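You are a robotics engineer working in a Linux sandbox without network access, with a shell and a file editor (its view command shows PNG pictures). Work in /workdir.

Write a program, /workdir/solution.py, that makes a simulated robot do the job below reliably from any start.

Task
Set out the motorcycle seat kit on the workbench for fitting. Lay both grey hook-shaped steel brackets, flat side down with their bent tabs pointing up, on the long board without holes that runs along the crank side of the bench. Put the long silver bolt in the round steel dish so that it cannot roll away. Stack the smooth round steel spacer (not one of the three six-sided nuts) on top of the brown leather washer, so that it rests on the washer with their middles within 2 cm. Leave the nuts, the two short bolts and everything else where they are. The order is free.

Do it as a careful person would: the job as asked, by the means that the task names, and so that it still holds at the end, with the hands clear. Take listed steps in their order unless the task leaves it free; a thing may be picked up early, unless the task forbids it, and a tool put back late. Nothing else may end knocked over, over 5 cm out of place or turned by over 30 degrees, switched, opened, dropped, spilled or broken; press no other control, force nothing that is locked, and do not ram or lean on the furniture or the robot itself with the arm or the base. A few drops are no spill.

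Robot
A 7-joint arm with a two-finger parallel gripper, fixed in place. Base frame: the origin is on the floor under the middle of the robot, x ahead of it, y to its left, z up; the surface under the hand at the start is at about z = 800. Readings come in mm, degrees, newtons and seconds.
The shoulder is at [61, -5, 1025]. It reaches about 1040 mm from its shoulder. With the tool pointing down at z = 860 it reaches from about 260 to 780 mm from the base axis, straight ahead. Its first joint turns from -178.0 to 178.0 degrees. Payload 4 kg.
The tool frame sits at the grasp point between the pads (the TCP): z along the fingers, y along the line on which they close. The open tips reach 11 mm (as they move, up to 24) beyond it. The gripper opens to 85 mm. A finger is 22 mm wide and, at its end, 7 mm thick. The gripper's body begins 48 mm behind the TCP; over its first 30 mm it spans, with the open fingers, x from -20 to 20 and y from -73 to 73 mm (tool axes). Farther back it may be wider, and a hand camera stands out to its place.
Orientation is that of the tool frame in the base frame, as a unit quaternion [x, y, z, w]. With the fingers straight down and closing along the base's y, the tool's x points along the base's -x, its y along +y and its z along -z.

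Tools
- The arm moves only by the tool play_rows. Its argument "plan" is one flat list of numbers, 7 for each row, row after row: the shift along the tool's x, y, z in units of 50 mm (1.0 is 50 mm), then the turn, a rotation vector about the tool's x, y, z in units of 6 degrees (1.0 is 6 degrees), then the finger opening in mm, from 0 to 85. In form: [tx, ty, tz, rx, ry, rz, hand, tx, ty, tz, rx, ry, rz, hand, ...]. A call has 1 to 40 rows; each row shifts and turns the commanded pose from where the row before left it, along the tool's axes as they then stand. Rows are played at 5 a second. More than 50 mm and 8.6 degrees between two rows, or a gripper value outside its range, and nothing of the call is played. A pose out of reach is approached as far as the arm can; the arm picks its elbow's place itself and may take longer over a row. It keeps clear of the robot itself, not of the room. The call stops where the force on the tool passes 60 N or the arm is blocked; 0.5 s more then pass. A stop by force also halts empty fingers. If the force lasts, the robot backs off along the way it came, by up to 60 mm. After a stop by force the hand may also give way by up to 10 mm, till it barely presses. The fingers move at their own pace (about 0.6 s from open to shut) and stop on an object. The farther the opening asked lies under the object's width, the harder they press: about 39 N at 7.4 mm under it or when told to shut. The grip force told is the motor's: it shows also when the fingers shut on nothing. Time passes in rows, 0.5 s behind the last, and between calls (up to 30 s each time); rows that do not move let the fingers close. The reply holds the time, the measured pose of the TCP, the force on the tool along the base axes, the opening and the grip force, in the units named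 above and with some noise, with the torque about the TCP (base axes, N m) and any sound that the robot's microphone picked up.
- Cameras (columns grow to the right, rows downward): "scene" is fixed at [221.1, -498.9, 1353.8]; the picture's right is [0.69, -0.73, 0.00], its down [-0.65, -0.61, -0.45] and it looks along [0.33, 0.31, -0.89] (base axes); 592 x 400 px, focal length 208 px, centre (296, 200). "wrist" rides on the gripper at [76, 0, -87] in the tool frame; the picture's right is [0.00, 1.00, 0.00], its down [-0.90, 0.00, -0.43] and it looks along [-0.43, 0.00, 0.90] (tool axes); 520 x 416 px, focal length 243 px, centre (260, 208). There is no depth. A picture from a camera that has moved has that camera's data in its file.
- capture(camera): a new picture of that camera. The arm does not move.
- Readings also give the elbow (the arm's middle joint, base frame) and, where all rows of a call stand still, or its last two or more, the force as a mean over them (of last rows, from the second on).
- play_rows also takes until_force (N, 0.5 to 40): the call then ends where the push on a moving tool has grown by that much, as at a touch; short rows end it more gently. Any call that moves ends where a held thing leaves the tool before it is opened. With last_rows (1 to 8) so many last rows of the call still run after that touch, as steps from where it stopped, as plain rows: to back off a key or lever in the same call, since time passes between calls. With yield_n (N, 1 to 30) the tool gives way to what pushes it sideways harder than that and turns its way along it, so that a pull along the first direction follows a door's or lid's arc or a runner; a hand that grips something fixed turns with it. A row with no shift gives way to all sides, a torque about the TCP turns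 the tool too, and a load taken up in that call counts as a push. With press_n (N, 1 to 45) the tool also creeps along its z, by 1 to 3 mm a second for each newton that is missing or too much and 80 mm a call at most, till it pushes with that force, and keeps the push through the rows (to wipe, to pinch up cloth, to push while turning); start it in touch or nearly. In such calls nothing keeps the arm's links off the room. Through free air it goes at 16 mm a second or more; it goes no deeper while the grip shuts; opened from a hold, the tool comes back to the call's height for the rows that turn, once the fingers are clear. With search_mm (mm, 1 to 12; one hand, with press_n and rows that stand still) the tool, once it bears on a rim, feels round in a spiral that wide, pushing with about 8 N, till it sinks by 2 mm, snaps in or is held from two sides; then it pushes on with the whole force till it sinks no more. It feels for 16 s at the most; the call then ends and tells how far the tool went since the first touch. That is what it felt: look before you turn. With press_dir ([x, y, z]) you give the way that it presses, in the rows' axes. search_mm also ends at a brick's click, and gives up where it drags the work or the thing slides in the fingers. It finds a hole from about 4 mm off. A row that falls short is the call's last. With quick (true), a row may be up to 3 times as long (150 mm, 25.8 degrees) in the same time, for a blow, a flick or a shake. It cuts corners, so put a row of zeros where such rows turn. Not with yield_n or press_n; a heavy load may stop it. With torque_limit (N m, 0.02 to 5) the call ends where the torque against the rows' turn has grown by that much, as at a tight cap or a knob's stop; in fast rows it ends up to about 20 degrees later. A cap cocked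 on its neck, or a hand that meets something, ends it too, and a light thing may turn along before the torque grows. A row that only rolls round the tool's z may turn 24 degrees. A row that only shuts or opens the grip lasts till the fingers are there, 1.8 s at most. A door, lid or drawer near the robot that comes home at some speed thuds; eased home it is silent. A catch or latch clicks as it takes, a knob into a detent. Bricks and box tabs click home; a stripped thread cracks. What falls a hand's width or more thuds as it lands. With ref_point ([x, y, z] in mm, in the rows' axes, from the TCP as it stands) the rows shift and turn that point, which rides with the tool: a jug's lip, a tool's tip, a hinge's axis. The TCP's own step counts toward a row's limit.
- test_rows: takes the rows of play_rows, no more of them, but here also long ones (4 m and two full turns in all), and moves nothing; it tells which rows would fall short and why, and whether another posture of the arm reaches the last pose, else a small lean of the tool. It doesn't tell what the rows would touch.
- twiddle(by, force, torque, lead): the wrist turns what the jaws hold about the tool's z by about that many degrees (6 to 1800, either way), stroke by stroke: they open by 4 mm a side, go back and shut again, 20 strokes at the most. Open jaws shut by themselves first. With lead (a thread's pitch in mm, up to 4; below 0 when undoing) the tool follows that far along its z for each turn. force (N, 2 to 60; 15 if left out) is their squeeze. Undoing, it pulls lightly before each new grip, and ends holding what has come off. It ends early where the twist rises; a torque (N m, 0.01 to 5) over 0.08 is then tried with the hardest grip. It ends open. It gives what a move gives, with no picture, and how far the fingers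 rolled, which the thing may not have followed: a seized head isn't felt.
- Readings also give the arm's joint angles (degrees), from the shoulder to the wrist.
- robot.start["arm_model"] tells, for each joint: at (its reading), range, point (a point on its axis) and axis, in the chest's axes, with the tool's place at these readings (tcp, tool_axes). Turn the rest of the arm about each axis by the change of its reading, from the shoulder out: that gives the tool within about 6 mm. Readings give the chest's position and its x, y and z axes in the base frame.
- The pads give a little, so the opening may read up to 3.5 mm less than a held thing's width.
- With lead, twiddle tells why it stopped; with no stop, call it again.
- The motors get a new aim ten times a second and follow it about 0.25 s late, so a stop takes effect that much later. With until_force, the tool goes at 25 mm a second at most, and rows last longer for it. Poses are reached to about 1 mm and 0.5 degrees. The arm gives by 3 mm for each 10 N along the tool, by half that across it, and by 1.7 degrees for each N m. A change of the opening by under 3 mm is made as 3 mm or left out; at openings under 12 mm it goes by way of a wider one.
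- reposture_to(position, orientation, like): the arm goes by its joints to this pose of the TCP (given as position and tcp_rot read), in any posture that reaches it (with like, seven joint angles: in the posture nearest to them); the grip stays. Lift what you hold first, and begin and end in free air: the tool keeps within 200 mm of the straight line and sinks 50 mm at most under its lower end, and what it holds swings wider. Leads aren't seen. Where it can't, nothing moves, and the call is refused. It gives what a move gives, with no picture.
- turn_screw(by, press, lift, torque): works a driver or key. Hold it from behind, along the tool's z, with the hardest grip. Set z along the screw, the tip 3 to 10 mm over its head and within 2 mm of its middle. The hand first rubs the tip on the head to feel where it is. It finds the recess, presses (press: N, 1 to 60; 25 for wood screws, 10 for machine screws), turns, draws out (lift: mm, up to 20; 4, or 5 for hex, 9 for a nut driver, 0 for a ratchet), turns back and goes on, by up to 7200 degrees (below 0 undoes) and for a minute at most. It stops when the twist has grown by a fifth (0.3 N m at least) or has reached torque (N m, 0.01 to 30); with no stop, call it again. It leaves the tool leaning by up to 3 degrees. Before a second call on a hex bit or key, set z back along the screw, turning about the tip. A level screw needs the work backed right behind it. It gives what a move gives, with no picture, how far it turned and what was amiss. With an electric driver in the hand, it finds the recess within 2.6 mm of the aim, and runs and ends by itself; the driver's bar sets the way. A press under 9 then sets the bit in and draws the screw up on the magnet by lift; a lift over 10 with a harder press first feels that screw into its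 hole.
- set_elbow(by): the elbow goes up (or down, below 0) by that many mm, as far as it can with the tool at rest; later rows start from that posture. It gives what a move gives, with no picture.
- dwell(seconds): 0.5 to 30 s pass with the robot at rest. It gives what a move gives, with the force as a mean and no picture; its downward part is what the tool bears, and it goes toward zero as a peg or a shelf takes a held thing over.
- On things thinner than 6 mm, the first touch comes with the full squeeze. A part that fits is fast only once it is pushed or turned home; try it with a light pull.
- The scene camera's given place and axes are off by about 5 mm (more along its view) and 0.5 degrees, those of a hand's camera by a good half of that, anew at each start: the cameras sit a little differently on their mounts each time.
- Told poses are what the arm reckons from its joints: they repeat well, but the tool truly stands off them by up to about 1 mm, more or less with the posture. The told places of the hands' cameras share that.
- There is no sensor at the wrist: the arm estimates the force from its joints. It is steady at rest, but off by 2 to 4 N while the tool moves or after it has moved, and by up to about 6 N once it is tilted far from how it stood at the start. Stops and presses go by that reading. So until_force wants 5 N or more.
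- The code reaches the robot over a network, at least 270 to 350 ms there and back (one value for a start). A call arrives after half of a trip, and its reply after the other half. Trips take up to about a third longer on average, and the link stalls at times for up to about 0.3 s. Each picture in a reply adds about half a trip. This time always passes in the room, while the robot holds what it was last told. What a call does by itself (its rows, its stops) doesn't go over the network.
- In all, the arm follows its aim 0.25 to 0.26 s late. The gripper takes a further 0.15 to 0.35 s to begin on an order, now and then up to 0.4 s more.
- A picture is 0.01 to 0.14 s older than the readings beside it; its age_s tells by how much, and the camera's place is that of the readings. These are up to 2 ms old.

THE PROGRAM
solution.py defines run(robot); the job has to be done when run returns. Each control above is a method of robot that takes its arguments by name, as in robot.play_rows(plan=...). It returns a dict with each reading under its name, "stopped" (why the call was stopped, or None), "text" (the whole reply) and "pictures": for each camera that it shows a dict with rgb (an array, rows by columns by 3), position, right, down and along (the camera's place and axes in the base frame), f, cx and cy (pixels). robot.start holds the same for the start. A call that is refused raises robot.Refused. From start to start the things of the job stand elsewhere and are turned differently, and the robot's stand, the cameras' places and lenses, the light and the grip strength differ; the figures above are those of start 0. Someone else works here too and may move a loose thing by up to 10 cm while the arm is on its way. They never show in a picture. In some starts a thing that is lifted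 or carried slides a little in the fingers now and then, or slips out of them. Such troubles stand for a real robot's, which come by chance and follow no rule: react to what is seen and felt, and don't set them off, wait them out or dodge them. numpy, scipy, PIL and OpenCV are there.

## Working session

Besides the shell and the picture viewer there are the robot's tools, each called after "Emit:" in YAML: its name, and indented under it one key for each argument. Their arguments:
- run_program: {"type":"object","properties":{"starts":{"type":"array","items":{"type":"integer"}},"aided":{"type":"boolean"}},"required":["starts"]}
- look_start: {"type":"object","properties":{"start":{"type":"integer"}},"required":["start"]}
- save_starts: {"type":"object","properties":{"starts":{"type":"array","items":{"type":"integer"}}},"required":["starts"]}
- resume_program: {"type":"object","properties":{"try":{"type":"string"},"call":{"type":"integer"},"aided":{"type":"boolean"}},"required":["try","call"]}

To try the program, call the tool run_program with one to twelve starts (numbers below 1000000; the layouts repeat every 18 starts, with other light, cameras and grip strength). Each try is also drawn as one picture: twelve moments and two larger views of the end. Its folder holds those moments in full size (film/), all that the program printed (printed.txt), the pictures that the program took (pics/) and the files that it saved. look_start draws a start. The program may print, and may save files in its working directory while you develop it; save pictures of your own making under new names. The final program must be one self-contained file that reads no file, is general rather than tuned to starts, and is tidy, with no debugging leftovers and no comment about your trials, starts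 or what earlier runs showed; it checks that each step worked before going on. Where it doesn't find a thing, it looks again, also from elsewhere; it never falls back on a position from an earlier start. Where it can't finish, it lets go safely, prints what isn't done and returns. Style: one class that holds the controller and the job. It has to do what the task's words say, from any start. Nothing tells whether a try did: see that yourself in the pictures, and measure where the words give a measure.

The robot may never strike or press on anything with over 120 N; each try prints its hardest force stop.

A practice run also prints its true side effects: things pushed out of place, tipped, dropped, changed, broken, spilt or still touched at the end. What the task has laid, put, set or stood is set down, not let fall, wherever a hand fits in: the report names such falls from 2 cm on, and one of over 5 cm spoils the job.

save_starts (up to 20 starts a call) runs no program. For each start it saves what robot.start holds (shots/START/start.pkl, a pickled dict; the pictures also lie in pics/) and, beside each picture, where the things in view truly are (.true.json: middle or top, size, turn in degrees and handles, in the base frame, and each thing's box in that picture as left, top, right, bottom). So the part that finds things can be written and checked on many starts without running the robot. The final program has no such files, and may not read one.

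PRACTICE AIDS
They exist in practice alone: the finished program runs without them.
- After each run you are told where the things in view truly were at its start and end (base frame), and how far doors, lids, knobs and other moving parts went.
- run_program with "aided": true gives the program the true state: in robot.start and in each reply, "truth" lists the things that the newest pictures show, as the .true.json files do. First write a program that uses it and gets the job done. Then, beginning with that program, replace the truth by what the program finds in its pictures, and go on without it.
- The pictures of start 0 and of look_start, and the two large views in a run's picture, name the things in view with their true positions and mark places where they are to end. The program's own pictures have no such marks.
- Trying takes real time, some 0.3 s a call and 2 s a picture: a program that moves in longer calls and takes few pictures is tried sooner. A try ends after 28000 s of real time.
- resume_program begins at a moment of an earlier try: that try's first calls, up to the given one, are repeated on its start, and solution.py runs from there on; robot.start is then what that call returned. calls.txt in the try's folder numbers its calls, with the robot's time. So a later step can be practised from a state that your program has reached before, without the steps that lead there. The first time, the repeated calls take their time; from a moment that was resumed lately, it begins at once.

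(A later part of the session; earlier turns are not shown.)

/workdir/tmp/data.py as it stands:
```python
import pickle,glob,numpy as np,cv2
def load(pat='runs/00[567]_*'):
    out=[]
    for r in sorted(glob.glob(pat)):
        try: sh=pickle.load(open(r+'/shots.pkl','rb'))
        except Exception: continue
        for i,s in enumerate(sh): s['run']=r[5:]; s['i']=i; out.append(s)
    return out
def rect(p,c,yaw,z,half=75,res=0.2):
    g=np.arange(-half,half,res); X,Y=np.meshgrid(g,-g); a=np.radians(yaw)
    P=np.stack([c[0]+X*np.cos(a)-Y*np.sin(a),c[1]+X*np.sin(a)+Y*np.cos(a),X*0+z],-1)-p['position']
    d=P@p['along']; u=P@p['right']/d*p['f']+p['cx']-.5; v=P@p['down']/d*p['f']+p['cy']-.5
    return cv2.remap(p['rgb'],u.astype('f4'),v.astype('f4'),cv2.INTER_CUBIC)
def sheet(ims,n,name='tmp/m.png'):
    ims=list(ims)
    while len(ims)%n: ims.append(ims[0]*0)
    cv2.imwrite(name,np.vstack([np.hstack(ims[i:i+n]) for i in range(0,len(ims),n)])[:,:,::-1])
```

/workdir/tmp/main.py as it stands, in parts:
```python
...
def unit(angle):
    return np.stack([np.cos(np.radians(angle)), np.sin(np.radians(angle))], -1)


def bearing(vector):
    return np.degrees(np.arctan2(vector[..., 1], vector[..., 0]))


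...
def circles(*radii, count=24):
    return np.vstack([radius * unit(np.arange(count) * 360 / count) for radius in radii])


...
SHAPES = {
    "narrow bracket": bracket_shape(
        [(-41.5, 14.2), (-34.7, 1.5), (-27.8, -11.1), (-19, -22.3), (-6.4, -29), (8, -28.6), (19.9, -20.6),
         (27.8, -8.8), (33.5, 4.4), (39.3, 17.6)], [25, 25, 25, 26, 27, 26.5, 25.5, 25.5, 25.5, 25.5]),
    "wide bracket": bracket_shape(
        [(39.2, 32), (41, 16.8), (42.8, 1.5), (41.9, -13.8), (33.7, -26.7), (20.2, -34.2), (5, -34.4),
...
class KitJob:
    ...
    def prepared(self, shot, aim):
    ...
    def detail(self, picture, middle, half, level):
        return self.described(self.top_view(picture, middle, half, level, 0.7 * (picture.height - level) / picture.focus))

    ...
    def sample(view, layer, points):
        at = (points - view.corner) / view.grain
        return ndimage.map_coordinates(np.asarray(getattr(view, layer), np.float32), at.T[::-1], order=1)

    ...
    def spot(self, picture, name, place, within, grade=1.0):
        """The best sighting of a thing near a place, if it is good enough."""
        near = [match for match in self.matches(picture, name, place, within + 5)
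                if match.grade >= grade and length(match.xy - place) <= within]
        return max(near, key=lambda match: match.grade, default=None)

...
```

```bash
cd /workdir; sed -n '/> set_out long bolt/,$p' runs/009_start22/log.txt | cut -c1-170 | head -24; echo ....; sed -n '/> set_out spacer/,$p' runs/009_start20/log.txt | cut -c1-170 | head -34
```

```text
> set_out long bolt t=204
 . goal_for long bolt = [871.5, -158.0] 
 > pick long bolt [871.5, -158.0] t=204
  . plan_grip long bolt [871.5, -158.0] = [715.3, 509.5, 825.7, 356.0, 40.0, 0.0] 
  . spot pic23 long bolt [726.7, 508.7] 12 0.7 = <[728.9, 513.0] y176 g1.24 s1.00> 
  . follow [717.5, 513.9, 813.4, -4.2, 40.0, 0.0] = False stopped in row 16: the force on the tool changed b w23.1 f0 
  . touch_down [717.5, 513.9, 825.4, 355.8, 40.0, 0.0] 18 = 0.2 
 < pick long bolt [871.5, -158.0] = False 
 > locate long bolt t=226
  . look [726.7, 508.7] 195.5 0 = pic24 
 < locate long bolt = True <[730.1, 511.5] y176 g1.19 s1.00>
 . goal_for long bolt = [871.5, -158.0] 
 > pick long bolt [871.5, -158.0] t=228
  . plan_grip long bolt [871.5, -158.0] = [718.7, 512.4, 825.7, 355.8, 40.0, 0.0] 
  . spot pic25 long bolt [730.1, 511.5] 12 0.7 = <[730.1, 511.3] y175 g1.24 s1.00> 
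  . follow [718.7, 512.3, 813.4, -4.7, 40.0, 0.0] = False stopped in row 16: the force on the tool changed b w22.8 f0 
  . touch_down [718.7, 512.3, 825.4, 355.3, 40.0, 0.0] 18 = -0.1 
 < pick long bolt [871.5, -158.0] = False 
 > locate long bolt t=248
  . look [730.1, 511.5] 195.5 0 = pic26 
 < locate long bolt = True <[728.6, 510.7] y177 g1.21 s1.00>
 . goal_for long bolt = [871.5, -158.0] 
 > pick long bolt [871.5, -158.0] t=250
  . plan_grip long bolt [871.5, -158.0] = [717.3, 511.3, 825.7, 356.6, 40.0, 0.0] 
....
> set_out spacer t=163
 . goal_for spacer = [605.3, -602.7] 
 > pick spacer [605.3, -602.7] t=163
  . plan_grip spacer [605.3, -602.7] = [388.3, -437.4, 826.5, 299.8, 25.0, 0.0] 
  . spot pic18 spacer [390.9, -441.9] 12 0.7 = <[389.9, -440.0] y-5 g1.55 s1.00> 
  . follow [387.3, -435.4, 813.6, -60.2, 25.0, 0.0] = False stopped in row 16: the force on the tool changed b w32.9 f0 
  . touch_down [387.3, -435.4, 825.6, 299.8, 25.0, 0.0] 18 = 0.2 
 < pick spacer [605.3, -602.7] = True 
 > deliver [605.3, -602.7] t=176
  . follow [387.3, -435.4, 853.7, -60.2, 25.0, 0.0] = True  w17.7 f31 
  . follow [571.7, -565.5, 853.7, -47.9, 25.0, 0.0] = True  w17.3 f31 
  . spot pic19 washer [605.3, -602.7] 12 0.7 = <[604.4, -601.6] y4 g1.57 s1.00> 
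  . follow [571.7, -565.5, 853.7, -47.9, 25.0, 0.0] = True  w17.3 f31 
  . follow [601.0, -597.8, 853.7, -47.9, 25.0, 0.0] = True  w17.3 f31 
  . follow [601.0, -597.8, 846.7, -47.9, 25.0, 0.0] = True  w17.3 f31 
  . follow [601.0, -597.8, 820.7, -47.9, 25.0, 0.0] = False stopped in row 14: the force on the tool passed it w19.9 f31 
  . touch_down [601.0, -597.8, 832.7, -47.9, 25.0, 0.0] 14 = -1.8 
 < deliver [605.3, -602.7] = True 
 > is_in_place spacer t=191
  . look [604.4, -601.6] 190.0 0 = pic20 
  . spot pic20 spacer on washer [604.4, -601.6] 8 = <[606.0, -602.7] y3 g1.76 s1.00> 
  . look [623.0, -584.9] 190.0 50 = pic21 
  . spot pic21 spacer on washer [604.4, -601.6] 8 = <[605.8, -602.9] y7 g1.82 s1.00> 
 < is_in_place spacer = False 
 > locate spacer t=195
 < locate spacer = True <[605.4, -603.5] y1 g1.67 s1.00>
 . goal_for spacer = [604.4, -601.6] 
 > pick spacer [604.4, -601.6] t=195
  . plan_grip spacer [604.4, -601.6] = [601.6, -599.9, 826.5, 315.9, 25.0, 0.0] 
  . spot pic22 spacer [605.4, -603.5] 12 0.7 = <[606.2, -602.4] y-0 g0.97 s1.00> 
  . follow [602.4, -598.8, 813.6, -44.1, 25.0, 0.0] = False stopped in row 17: the force on the tool changed b w33.6 f0 
  . touch_down [602.4, -598.8, 825.6, 315.9, 25.0, 0.0] 18 = 0.9 
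 < pick spacer [604.4, -601.6] = True 
 > deliver [604.4, -601.6] t=208
```

```bash
cd /workdir; cat > tmp/v.py <<'E'
import pickle,sys,numpy as np,cv2
ims=[]
for a in sys.argv[1:]:
    r,idx=a.split(':'); sh=pickle.load(open('runs/'+r+'/dev.pkl','rb'))['shots']
    for i in idx.split(','):
        im=sh[int(i)]['pic']['rgb'].copy(); cv2.putText(im,r[4:]+' '+i,(3,410),0,.5,(255,255,0)); ims.append(im)
while len(ims)%3: ims.append(ims[0]*0)
cv2.imwrite('tmp/m.png',np.vstack([np.hstack(ims[i:i+3]) for i in range(0,len(ims),3)])[:,:,::-1])
E
python3 tmp/v.py 009_start20:19,20,23 009_start19:23,24,25 009_start22:23; sed -n '/> set_out spacer/,$p' runs/009_start25/log.txt | grep -v "follow.*True" | cut -c1-150 | head -18;  grep -A6 "> locate long bolt" runs/009_start22/log.txt | head -12; grep -A8 "> locate long bolt" runs/009_start26/log.txt | head -8;  grep -A8 "> locate long bolt" runs/009_start21/log.txt | head -8
```

```text
> set_out spacer t=176
 . goal_for spacer = [666.6, -499.1] 
 > pick spacer [666.6, -499.1] t=176
  . plan_grip spacer [666.6, -499.1] = [356.0, -537.3, 826.4, 281.9, 20.0, 0.0] 
  . spot pic19 spacer [356.7, -540.4] 12 0.7 = <[356.7, -541.8] y0 g1.25 s1.00> 
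  . follow [356.0, -538.8, 813.5, -78.1, 20.0, 0.0] = False stopped in row 16: the force on the tool changed b w33.2 f0 
  . touch_down [356.0, -538.8, 825.5, 281.9, 20.0, 0.0] 18 = -0.5 
 < pick spacer [666.6, -499.1] = True 
 > deliver [666.6, -499.1] t=190
  . spot pic20 washer [666.6, -499.1] 12 0.7 = <[668.2, -503.2] y-2 g1.13 s1.00> 
  . follow [667.1, -500.3, 820.4, -69.4, 20.0, 0.0] = False stopped in row 16: the force on the tool changed b w17.6 f34 
  . touch_down [667.1, -500.3, 832.4, -69.4, 20.0, 0.0] 14 = -1.1 
 < deliver [666.6, -499.1] = True 
 > is_in_place spacer t=208
  . look [668.2, -503.2] 190.0 0 = pic21 
  . spot pic21 spacer on washer [668.2, -503.2] 8 = None 
  . look [684.1, -483.9] 190.0 50 = pic22 
  . spot pic22 spacer on washer [668.2, -503.2] 8 = None 
> locate long bolt t=57
 . look [726.5, 508.0] 195.5 0 = pic9 
< locate long bolt = True <[726.7, 508.7] y176 g1.20 s1.00>
> locate washer t=74
 . look [894.4, 68.5] 195.0 0 = pic10 
< locate washer = True <[894.8, 68.4] y-4 g1.46 s1.00>
> locate spacer t=82
--
 > locate long bolt t=226
  . look [726.7, 508.7] 195.5 0 = pic24 
 < locate long bolt = True <[730.1, 511.5] y176 g1.19 s1.00>
 . goal_for long bolt = [871.5, -158.0] 
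> locate long bolt t=75
< locate long bolt = True <[729.0, 512.7] y176 g1.21 s1.00>
> locate washer t=75
 . look [841.1, 66.6] 195.0 0 = pic11 
< locate washer = True <[841.2, 66.6] y5 g1.61 s1.00>
> locate spacer t=94
 . look [671.8, -255.3] 201.0 0 = pic12 
< locate spacer = True <[672.9, -254.5] y-2 g1.56 s1.00>
> locate long bolt t=62
 . look [728.8, 511.6] 195.5 0 = pic9 
< locate long bolt = True <[729.0, 512.5] y175 g1.19 s1.00>
> locate washer t=78
 . look [859.7, 79.0] 195.0 0 = pic10 
< locate washer = True <[858.6, 80.8] y3 g1.55 s1.00>
> locate spacer t=84
 . look [772.8, -256.0] 201.0 0 = pic11 
```

View /workdir/tmp/m.png

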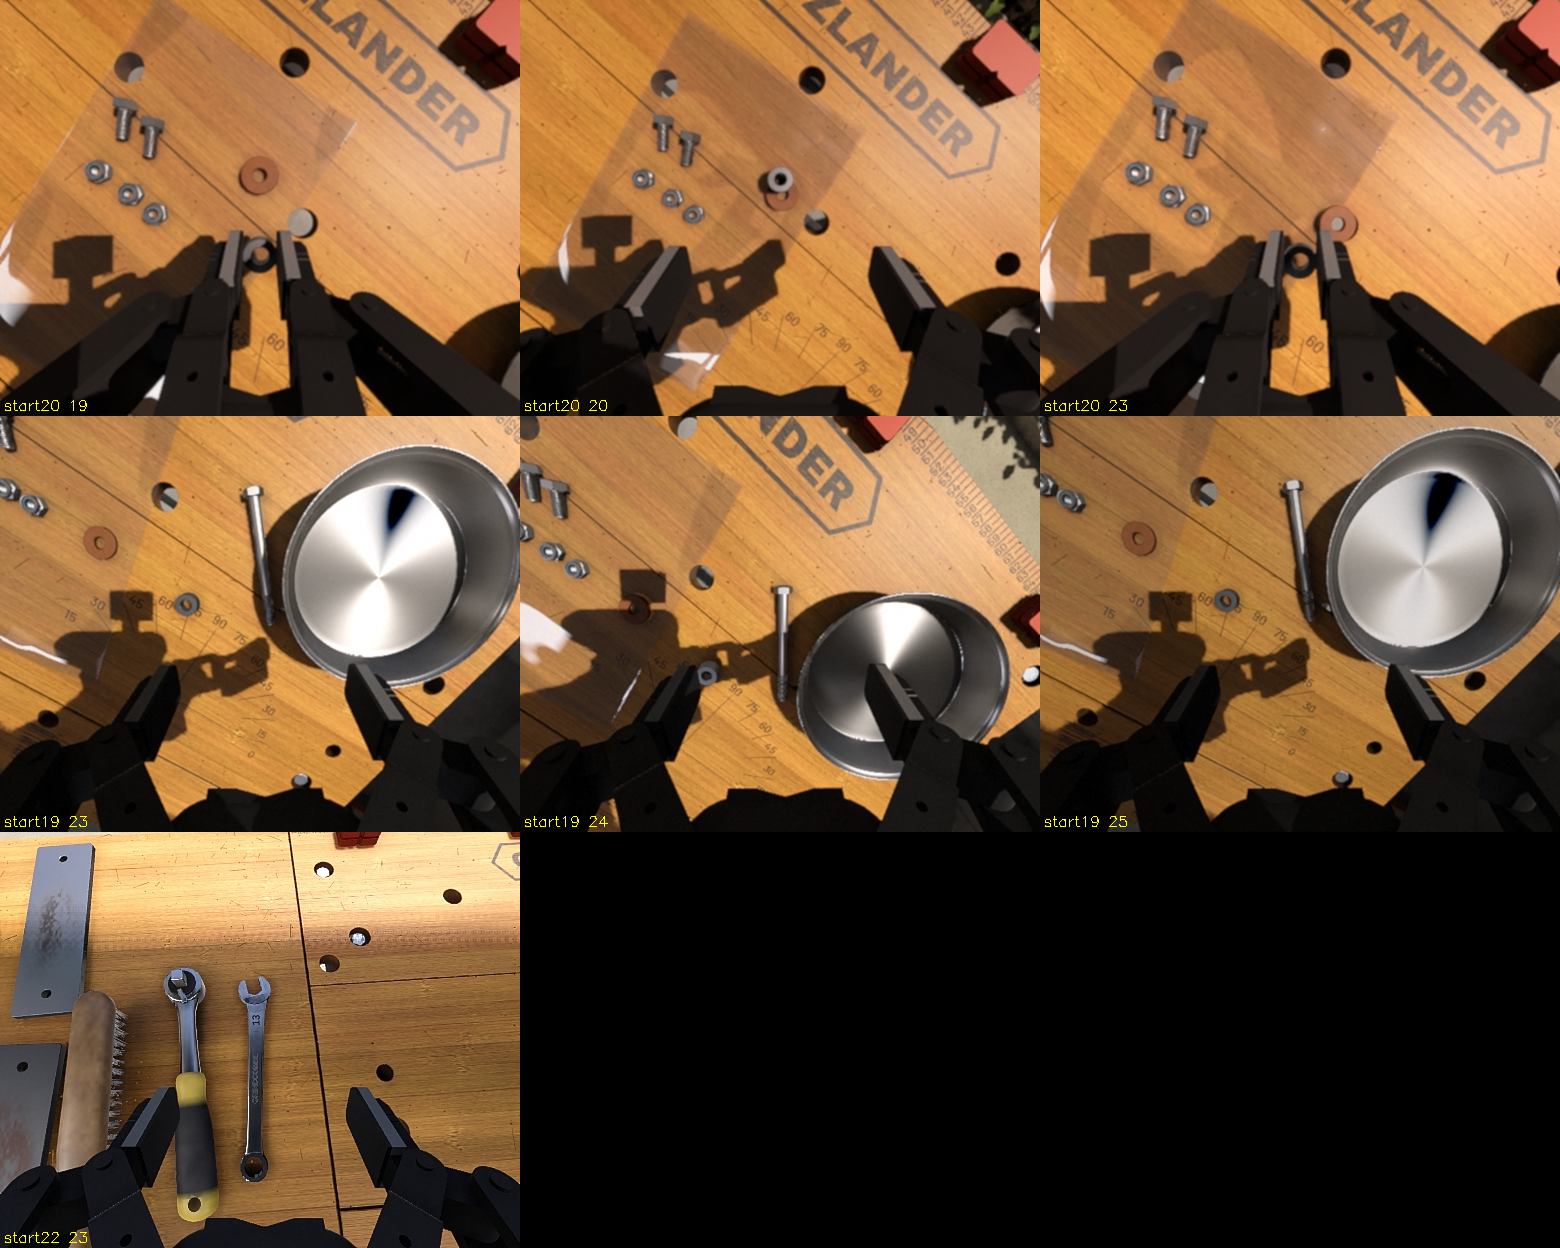

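```bash
cd /workdir; grep -v "follow.*True\|changed b\|\. look\|goal_for\|find_board" runs/009_start21/log.txt | cut -c1-150 | sed -n '1,200p' | awk '/set_out narrow/{f=1} f' | grep -v "long bolt \[8" | head -30; echo ...; sed -n '/> set_out spacer/,$p' runs/009_start21/log.txt | grep -v "follow.*True" | cut -c1-150 | head -22; echo; sed -n '/> set_out spacer/,$p' runs/009_start26/log.txt | grep -v "follow.*True" | cut -c1-150 | head -18
```

```text
> set_out narrow bracket t=100
 > pick narrow bracket [330.0, 60.0] t=100
  . plan_grip narrow bracket [330.0, 60.0] = [701.5, 48.3, 823.7, 333.6, 0.0, 0.0] 
  . spot pic14 narrow bracket [681.5, 88.2] 12 0.7 = <[685.0, 87.1] y272 g1.10 s0.88> 
  . touch_down [705.7, 47.5, 822.2, 334.7, 0.0, 0.0] 18 = 1.3 
 < pick narrow bracket [330.0, 60.0] = True 
 > deliver [330.0, 60.0] t=115
  . follow [705.7, 47.5, 853.9, -25.3, 0.0, 0.0] = False stopped in row 3: the held thing left the tool; th w0.0 f24 
 < deliver [330.0, 60.0] = False 
 > locate narrow bracket t=121
 < locate narrow bracket = True <[689.5, 86.7] y266 g1.29 s1.00>
 > pick narrow bracket [330.0, 60.0] t=123
  . plan_grip narrow bracket [330.0, 60.0] = [706.1, 45.3, 823.7, 328.7, 0.0, 0.0] 
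  . spot pic16 narrow bracket [689.5, 86.7] 12 0.7 = <[689.2, 86.6] y266 g1.21 s0.87> 
  . touch_down [705.5, 45.1, 822.2, 328.3, 0.0, 0.0] 18 = 1.3 
 < pick narrow bracket [330.0, 60.0] = True 
 > deliver [330.0, 60.0] t=137
  . touch_down [370.7, 41.6, 826.0, 12.5, 0.0, 0.0] 14 = 0.3 
 < deliver [330.0, 60.0] = True 
 > is_in_place narrow bracket t=151
  > locate narrow bracket t=151
  < locate narrow bracket = True <[333.1, 62.1] y307 g1.68 s1.00>
 < is_in_place narrow bracket = True 
< set_out narrow bracket = True 
> set_out wide bracket t=152
 > pick wide bracket [320.0, -160.0] t=152
  . plan_grip wide bracket [320.0, -160.0] = [713.5, -129.4, 823.7, 374.5, 0.0, 0.0] 
  . spot pic18 wide bracket [693.7, -164.0] 12 0.7 = <[696.0, -164.4] y220 g1.52 s0.85> 
  . touch_down [716.7, -130.4, 822.2, 372.9, 0.0, 0.0] 18 = 0.2 
 < pick wide bracket [320.0, -160.0] = True 
...
> set_out spacer t=313
 . goal_for spacer = [858.6, 80.8] 
 > pick spacer [858.6, 80.8] t=313
  . plan_grip spacer [858.6, 80.8] = [769.4, -257.2, 826.4, 348.6, 20.0, 0.0] 
  . spot pic31 spacer [772.5, -257.8] 12 0.7 = <[774.3, -258.9] y1 g1.57 s1.00> 
  . follow [771.3, -258.3, 813.5, -11.4, 20.0, 0.0] = False stopped in row 17: the force on the tool changed b w32.8 f0 
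  . touch_down [771.3, -258.3, 825.5, 348.6, 20.0, 0.0] 18 = 0.3 
 < pick spacer [858.6, 80.8] = True 
 > deliver [858.6, 80.8] t=328
  . spot pic32 washer [858.6, 80.8] 12 0.7 = <[861.0, 80.9] y-0 g1.58 s1.00> 
  . follow [858.0, 80.6, 820.7, 5.8, 20.0, 0.0] = False stopped in row 17: the force on the tool changed b w17.6 f36 
  . touch_down [858.0, 80.6, 832.7, 5.8, 20.0, 0.0] 14 = -0.3 
 < deliver [858.6, 80.8] = True 
 > is_in_place spacer t=345
  . look [861.0, 80.9] 190.0 0 = pic33 
  . spot pic33 spacer on washer [861.0, 80.9] 8 = <[866.4, 83.9] y0 g1.07 s1.00> 
  . look [858.5, 105.8] 190.0 50 = pic34 
  . spot pic34 spacer on washer [861.0, 80.9] 8 = None 
 < is_in_place spacer = False 
 > locate spacer t=349
  . look [861.0, 80.9] 201.0 0 = pic35 
  . look [839.3, 105.7] 201.0 50 = pic36 

> set_out spacer t=297
 . goal_for spacer = [841.2, 66.6] 
 > pick spacer [841.2, 66.6] t=297
  . plan_grip spacer [841.2, 66.6] = [670.2, -255.9, 826.4, 28.5, 20.0, 0.0] 
  . spot pic30 spacer [672.9, -254.5] 12 0.7 = <[673.1, -253.6] y-0 g1.44 s1.00> 
  . follow [670.4, -255.1, 813.5, 28.5, 20.0, 0.0] = False stopped in row 18: the force on the tool changed b w32.8 f0 
  . touch_down [670.4, -255.1, 825.5, 28.5, 20.0, 0.0] 18 = -0.4 
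 < pick spacer [841.2, 66.6] = True 
 > deliver [841.2, 66.6] t=313
  . spot pic31 washer [841.2, 66.6] 12 0.7 = <[841.1, 67.1] y1 g1.60 s1.00> 
  . follow [838.2, 66.0, 820.4, 19.9, 20.0, 0.0] = False stopped in row 14: the force on the tool changed b w17.6 f33 
  . touch_down [838.2, 66.0, 832.4, 19.9, 20.0, 0.0] 14 = -1.9 
 < deliver [841.2, 66.6] = True 
 > is_in_place spacer t=330
  . look [841.1, 67.1] 190.0 0 = pic32 
  . spot pic32 spacer on washer [841.1, 67.1] 8 = None 
  . look [839.0, 92.0] 190.0 50 = pic33 
  . spot pic33 spacer on washer [841.1, 67.1] 8 = None 
```

```bash
cd /workdir; python3 tmp/v.py 009_start21:32,33,34,35,37,-1 009_start26:31,32,33 009_start25:20,21,22; grep -n "short\|= False .*\]\[" runs/009_start21/log.txt | cut -c1-170 | head -5; sed -n '/> set_out spacer/,$p' runs/009_start21/log.txt | grep -v "follow.*True\|\. look" | cut -c1-150 | sed -n '17,60p' | grep -v "long bolt" | head -24
```

```text
135:  . follow [719.0, 513.7, 826.7, -4.9, 40.0, 0.0] = False  w22.9 f0 [713.7, 513.8, 826.2][47.9, 71.7, -5.1, 35.9, 45.7, 54.9, -74.7]
290:  . follow [717.7, 515.3, 895.0, -4.4, 40.0, 0.0] = False  w23.2 f0 [712.5, 516.1, 894.4][48.1, 67.8, -5.1, 32.2, 42.2, 60.5, -68.3]
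348:  . follow [761.2, 345.8, 989.0, 26.3, 25.0, 0.0] = False  w85.1 f0 [765.0, 344.2, 985.7][17.5, 56.0, -30.8, 38.2, 30.5, 64.8, -10.9]
 < is_in_place spacer = False 
 > locate spacer t=349
 < locate spacer = False None
< set_out spacer = False 
> is_in_place narrow bracket t=493
 > locate narrow bracket t=493
 < locate narrow bracket = True <[332.9, 62.5] y307 g1.69 s1.00>
< is_in_place narrow bracket = True 
> is_in_place wide bracket t=501
 > locate wide bracket t=501
 < locate wide bracket = True <[319.2, -159.8] y177 g1.68 s1.00>
< is_in_place wide bracket = True 
 > locate dish t=504
 < locate dish = True <[872.2, -207.7] y0 g1.50 s0.82>
 . spot pic77 bolt in dish [872.2, -207.7] 30 = None 
 . spot pic78 bolt in dish [872.2, -207.7] 30 = None 
  . follow [717.8, 513.5, 813.4, -4.3, 40.0, 0.0] = False stopped in row 17: the force on the tool changed b w23.2 f0 
  . touch_down [717.8, 513.5, 825.4, 355.7, 40.0, 0.0] 18 = 0.0 
  . follow [719.6, 513.9, 813.4, -4.3, 40.0, 0.0] = False stopped in row 19: the force on the tool changed b w22.3 f0 
  . touch_down [719.6, 513.9, 825.4, 355.7, 40.0, 0.0] 18 = 0.0 
```

View /workdir/tmp/m.png

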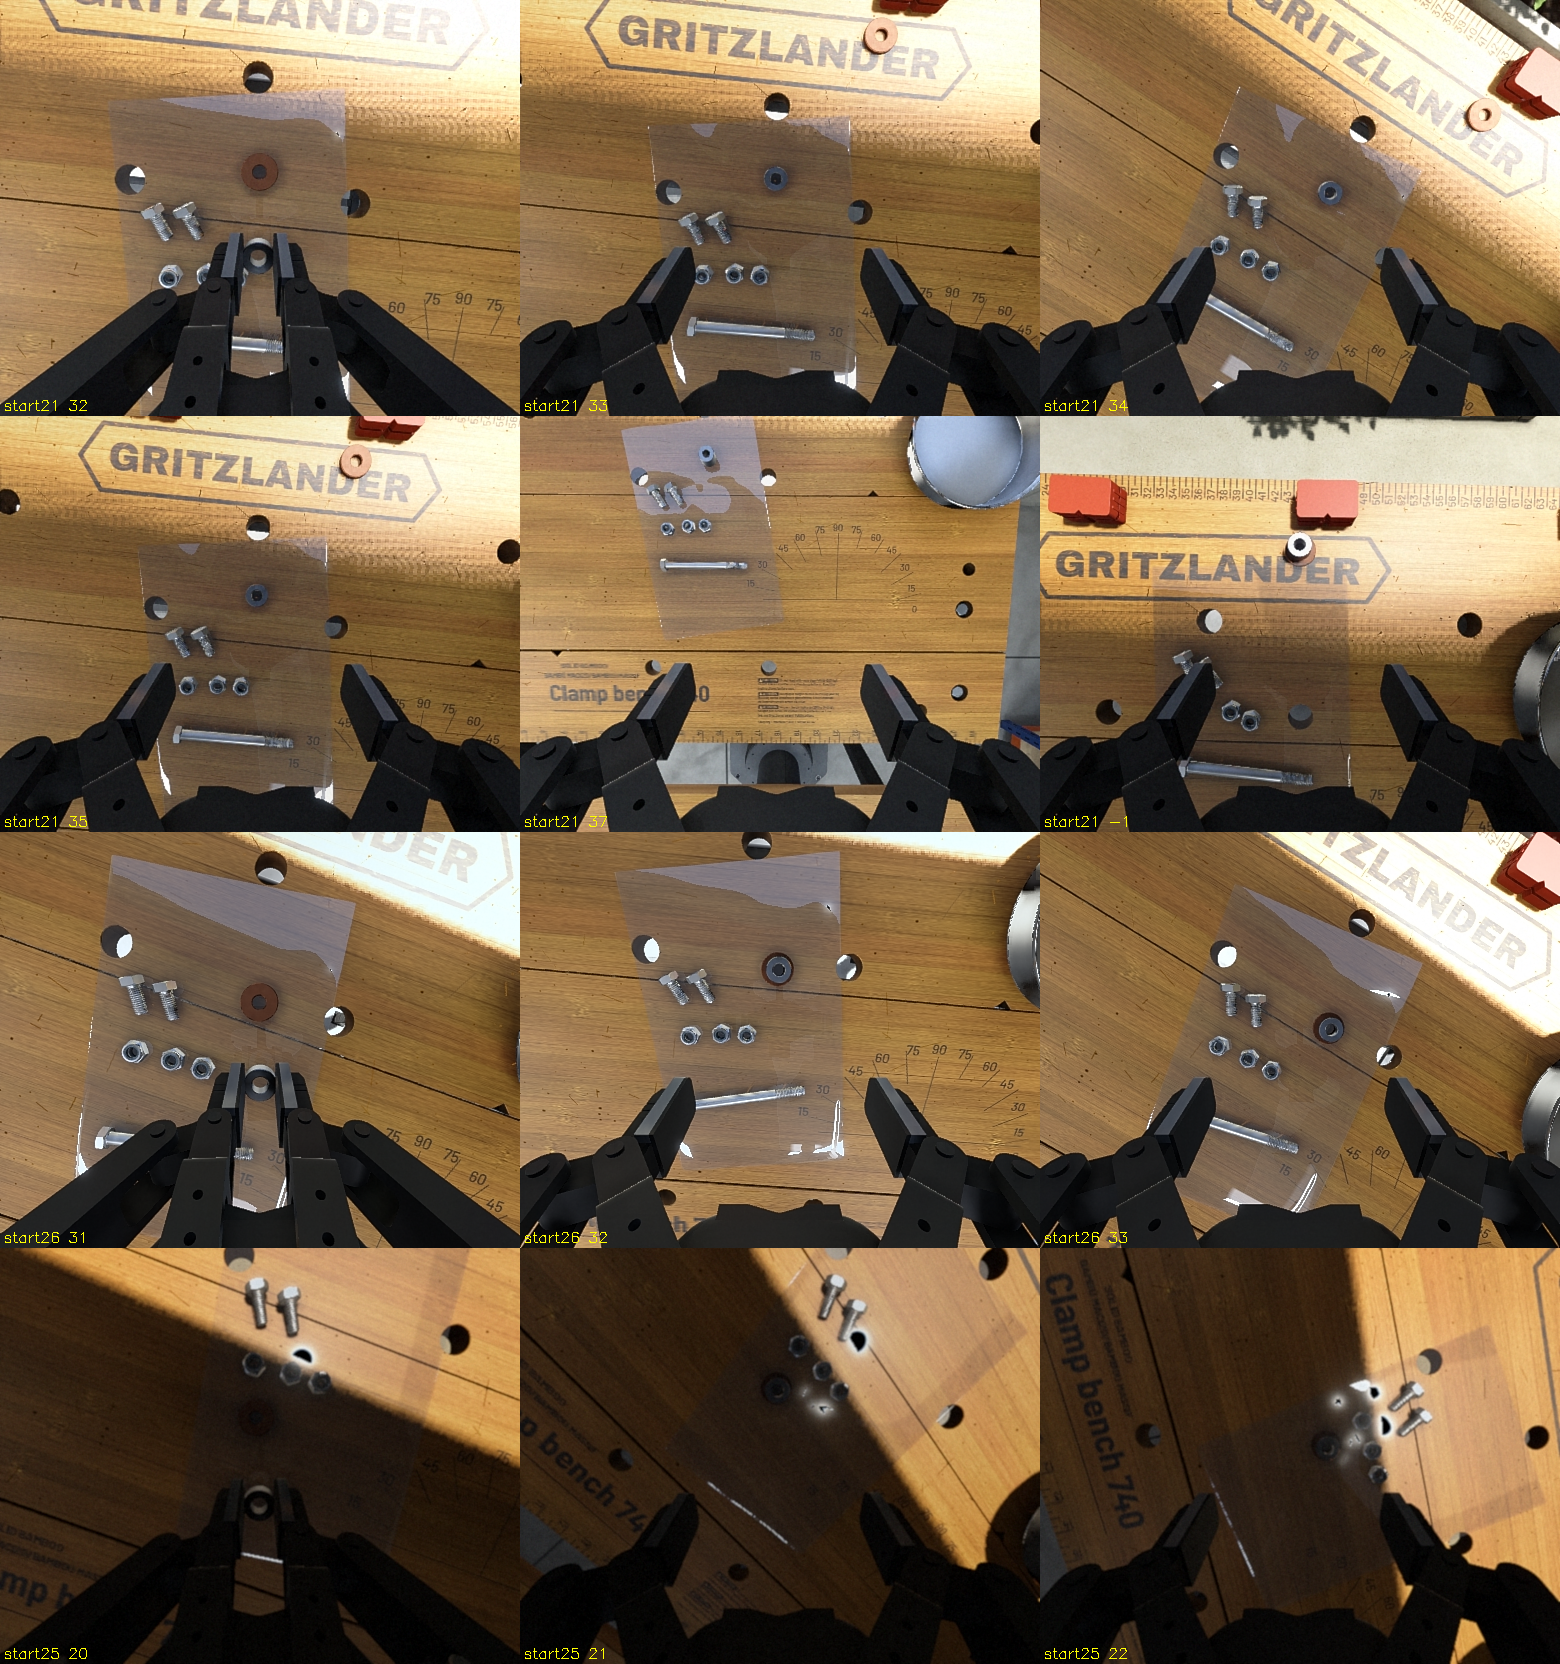

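```bash
cd /workdir; tac runs/009_start21/log.txt | sed '/> set_out spacer/q' | tac | grep -v "goal_for" | cut -c1-150 | tail -52 | grep -v "follow.*True  w17" ; python3 - <<'E'
import pickle
print(len(pickle.load(open('/workdir/runs/009_start21/dev.pkl','rb'))['shots']))
E
```

```text
  . spot pic97 washer [861.0, 80.9] 140 0.8 = None 
  . spot pic98 washer [861.0, 80.9] 12 0.7 = None 
  . spot pic98 washer [861.0, 80.9] 140 0.8 = None 
  > put_back t=690
   . follow [860.7, 83.8, 815.5, -5.3, 25.0, 0.0] = False stopped in row 12: the force on the tool changed b w17.6 f36 
   . follow [860.7, 83.8, 815.5, -5.3, 25.0, 0.0] = False stopped in row 11: the force on the tool changed b w17.6 f36 
   . touch_down [860.7, 83.8, 827.5, -5.3, 25.0, 0.0] 14 = 4.3 
  < put_back = None 
 < deliver [861.0, 80.9] = False 
 > is_in_place spacer t=706
 < is_in_place spacer = False 
 > locate spacer t=706
  . look [866.9, 83.8] 201.0 0 = pic99 
 < locate spacer = True <[870.8, 81.0] y-1 g1.13 s1.00>
 > locate washer t=707
  . look [861.0, 80.9] 195.0 0 = pic100 
  . look [710.0, 60.0] 300.0 = pic101 
  . follow [761.2, 345.8, 989.0, 26.3, 25.0, 0.0] = False  w85.1 f0 [765.0, 344.2, 985.7][17.5, 56.0, -30.8, 38.2, 30.5, 64.8, -10.9]
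  . straighten = None 
  . look [790.0, 360.0] 300.0 = pic102 
  . look [540.0, 210.0] 300.0 = pic103 
  . look [570.0, -90.0] 300.0 = pic104 
  . look [570.0, 530.0] 300.0 = pic105 
  . look [820.0, -180.0] 300.0 = pic106 
  . look [977.0, 16.7] 195.0 0 = pic107 
 < locate washer = True <[977.9, 18.1] y8 g1.52 s1.00>
 > pick spacer [977.9, 18.1] t=745
  . plan_grip spacer [977.9, 18.1] = [857.6, 81.2, 824.8, -0.8, 45.0, 0.0] 
  . spot pic108 spacer [870.8, 81.0] 12 0.7 = <[870.7, 81.1] y2 g1.04 s1.00> 
  . follow [857.6, 81.3, 812.1, -0.8, 45.0, 0.0] = False stopped in row 17: the force on the tool changed b w32.8 f0 
  . touch_down [857.6, 81.3, 824.1, -0.8, 45.0, 0.0] 18 = 0.7 
 < pick spacer [977.9, 18.1] = True 
 > deliver [977.9, 18.1] t=759
  . spot pic109 washer [977.9, 18.1] 12 0.7 = <[977.8, 18.1] y8 g1.53 s1.00> 
  . follow [964.6, 17.8, 819.5, 1.1, 45.0, 0.0] = False stopped in row 16: the force on the tool changed b w17.3 f36 
  . touch_down [964.6, 17.8, 831.5, 1.1, 45.0, 0.0] 14 = -0.1 
 < deliver [977.9, 18.1] = True 
 > is_in_place spacer t=775
  . look [977.8, 18.1] 190.0 0 = pic110 
  . spot pic110 spacer on washer [977.8, 18.1] 8 = <[978.5, 18.5] y-4 g1.65 s1.00> 
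 < is_in_place spacer = True 
< set_out spacer = True 
111
```

```bash
cd /workdir; python3 - <<'E'
import pickle,sys,numpy as np,cv2
sys.path.insert(0,'tmp'); from data import rect,sheet
sh=pickle.load(open('/workdir/runs/009_start21/dev.pkl','rb'))['shots']
ims=[]
for i in (93,94,99,107,108,109,110):
    im=rect(sh[i]['pic'],(870,60),0,802,half=150,res=.8).copy(); cv2.putText(im,str(i),(3,20),0,.6,(255,255,0)); ims.append(im)
sheet(ims,4)
E
```

```text
(no output)
```

View /workdir/tmp/m.png

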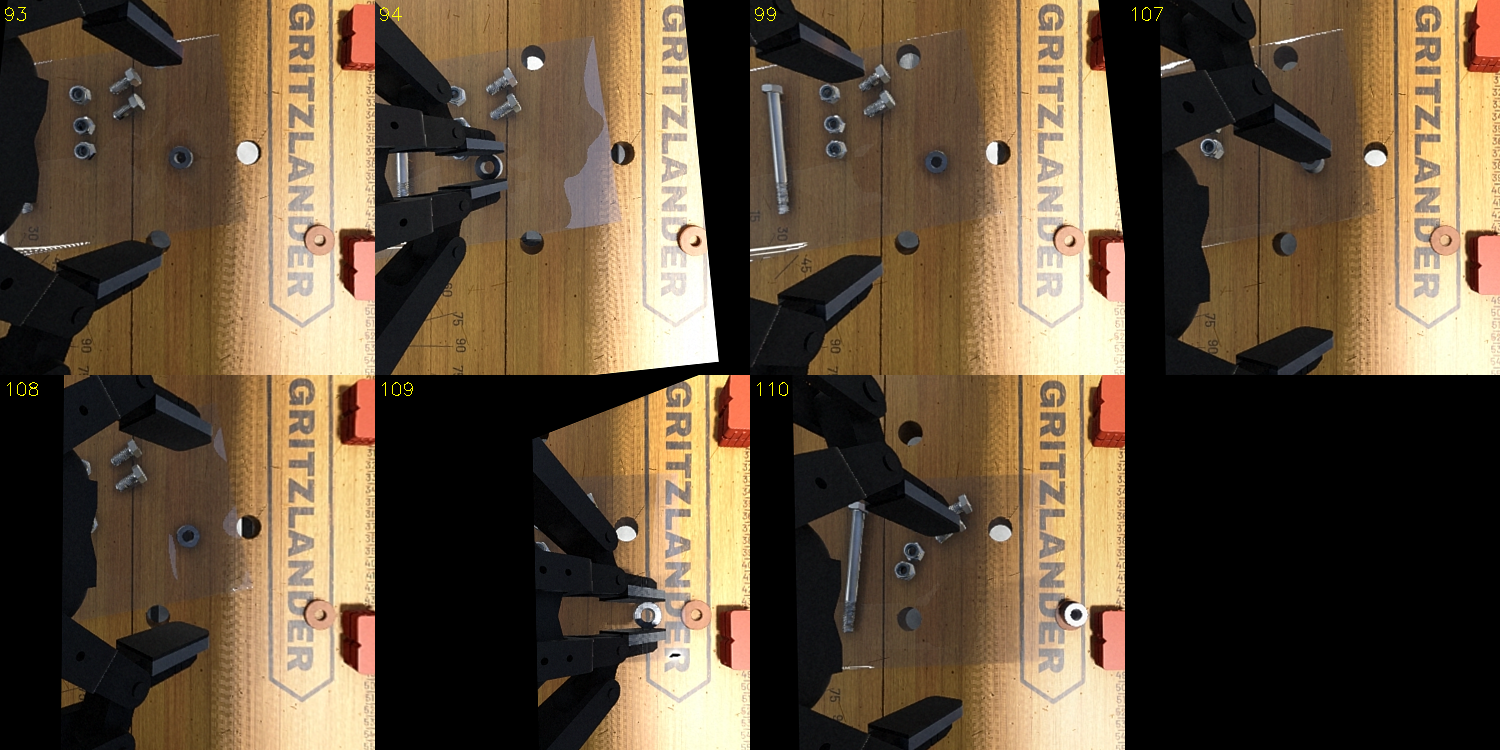

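```bash
cd /workdir; cat > tmp/dv.py <<'E'
import sys,pickle,glob; sys.path.insert(0,'/workdir/tmp')
from main import *
from data import sheet
cv2.setNumThreads(1)
J=KitJob(Record(start=dict(position=[500,0,1000],tcp_rot=[0,1,0,0])))
_c={}
def shots(run):
    if run not in _c: _c[run]=pickle.load(open('/workdir/runs/%s/dev.pkl'%run,'rb'))['shots']
    return _c[run]
def pic(run,i,mount=True):
    S=shots(run); s=S[i]; J.opening=s['opening']; J.mount=S[-1]['mount'] if mount else s['mount']; return J.prepared(s['pic'],s['aim'])
E
cat > tmp/t1.py <<'E'
from dv import *
def terms(view,shape,xy):
    at = lambda layer, radius: J.sample(view, layer, xy + circles(radius))
    d = unit(2 * bearing(circles(1)) + 180)
    e=[np.mean(at("cos", r) * d[:, 0] + at("sin", r) * d[:, 1]) for r in (shape.bore, shape.radius)]
    face, beside = (shape.bore + shape.radius) / 2, shape.radius + 3
    L=at('light',face)
    return np.round(e+[np.median(abs(at("light", shape.bore + 1.6) - at("light", shape.radius - 1.6))),np.mean(abs(L - np.roll(L, 2))),np.percentile(at('steel', face) - at('steel', beside), 25),np.median(L) - np.median(at("light", 2.2)),np.exp(np.median(L))-8],2).tolist()
ims=[]
for run,xy,n,idx in(('009_start21',(866,84),'spacer',(33,34,35,36,93)),('009_start26',(850,72),'spacer on washer',(32,33,34,35)),('009_start25',(668,-504),'spacer on washer',(21,22,23,24)),('009_start20',(606,-603),'spacer',(20,22))):
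    for i in idx:
        p=pic(run,i); m=J.spot(p,n,np.array(xy,float),8,-9); c=m.xy if m else np.array(xy,float)
        v=J.detail(p,c,24,SHAPES[n].level); print(run,i,m and (m.xy.round(1),round(m.grade*SHAPES[n].accept,2)),terms(v,SHAPES[n],c))
        ims.append(cv2.resize((v.rgb*min(4,130/v.rgb.mean())).clip(0,255).astype('u1'),(190,190),interpolation=cv2.INTER_CUBIC))
sheet(ims,8,'/workdir/tmp/m.png')
E
cd tmp; python3 t1.py
```

```text
009_start21 33 (array([865.9,  83.4]), np.float64(0.91)) [0.74, 0.76, 0.03, 0.05, 0.18, 0.69, 68.79]
009_start21 34 (array([866.8,  84.7]), np.float64(0.66)) [0.64, 0.81, 0.13, 0.07, 0.26, 0.7, 81.88]
009_start21 35 (array([866.8,  83.4]), np.float64(0.95)) [0.73, 0.84, 0.02, 0.05, 0.29, 0.7, 66.19]
009_start21 36 (array([866.6,  84.6]), np.float64(0.76)) [0.67, 0.82, 0.07, 0.06, 0.21, 0.68, 89.06]
009_start21 93 (array([865.8,  83.5]), np.float64(0.92)) [0.62, 0.78, 0.02, 0.04, 0.45, 0.68, 54.42]
009_start26 32 None [-0.26, -0.2, 0.06, 0.23, 0.01, 0.15, 83.71]
009_start26 33 None [-0.18, -0.18, 0.09, 0.23, -0.07, 0.32, 68.89]
009_start26 34 None [-0.23, -0.16, 0.05, 0.23, -0.0, 0.13, 85.14]
009_start26 35 None [-0.1, -0.15, 0.01, 0.05, 0.0, 0.01, 125.84]
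009_start25 21 (array([ 667.8, -504.4]), np.float64(0.6)) [0.39, 0.57, 0.07, 0.05, 0.63, 0.36, 19.9]
009_start25 22 (array([ 668.5, -503. ]), np.float64(0.21)) [0.35, 0.4, 0.1, 0.11, 0.24, 0.22, 26.37]
009_start25 23 (array([ 668.1, -503.5]), np.float64(0.57)) [0.38, 0.65, 0.04, 0.06, 0.62, 0.33, 23.94]
009_start25 24 (array([ 666., -503.]), np.float64(0.6)) [0.46, 0.6, 0.08, 0.08, 0.73, 0.27, 26.25]
009_start20 20 (array([ 606.1, -602.8]), np.float64(1.53)) [0.95, 0.9, 0.02, 0.03, 1.0, 2.03, 150.67]
009_start20 22 (array([ 606.1, -602.4]), np.float64(0.94)) [0.73, 0.78, 0.05, 0.27, 0.97, 1.87, 140.53]
```

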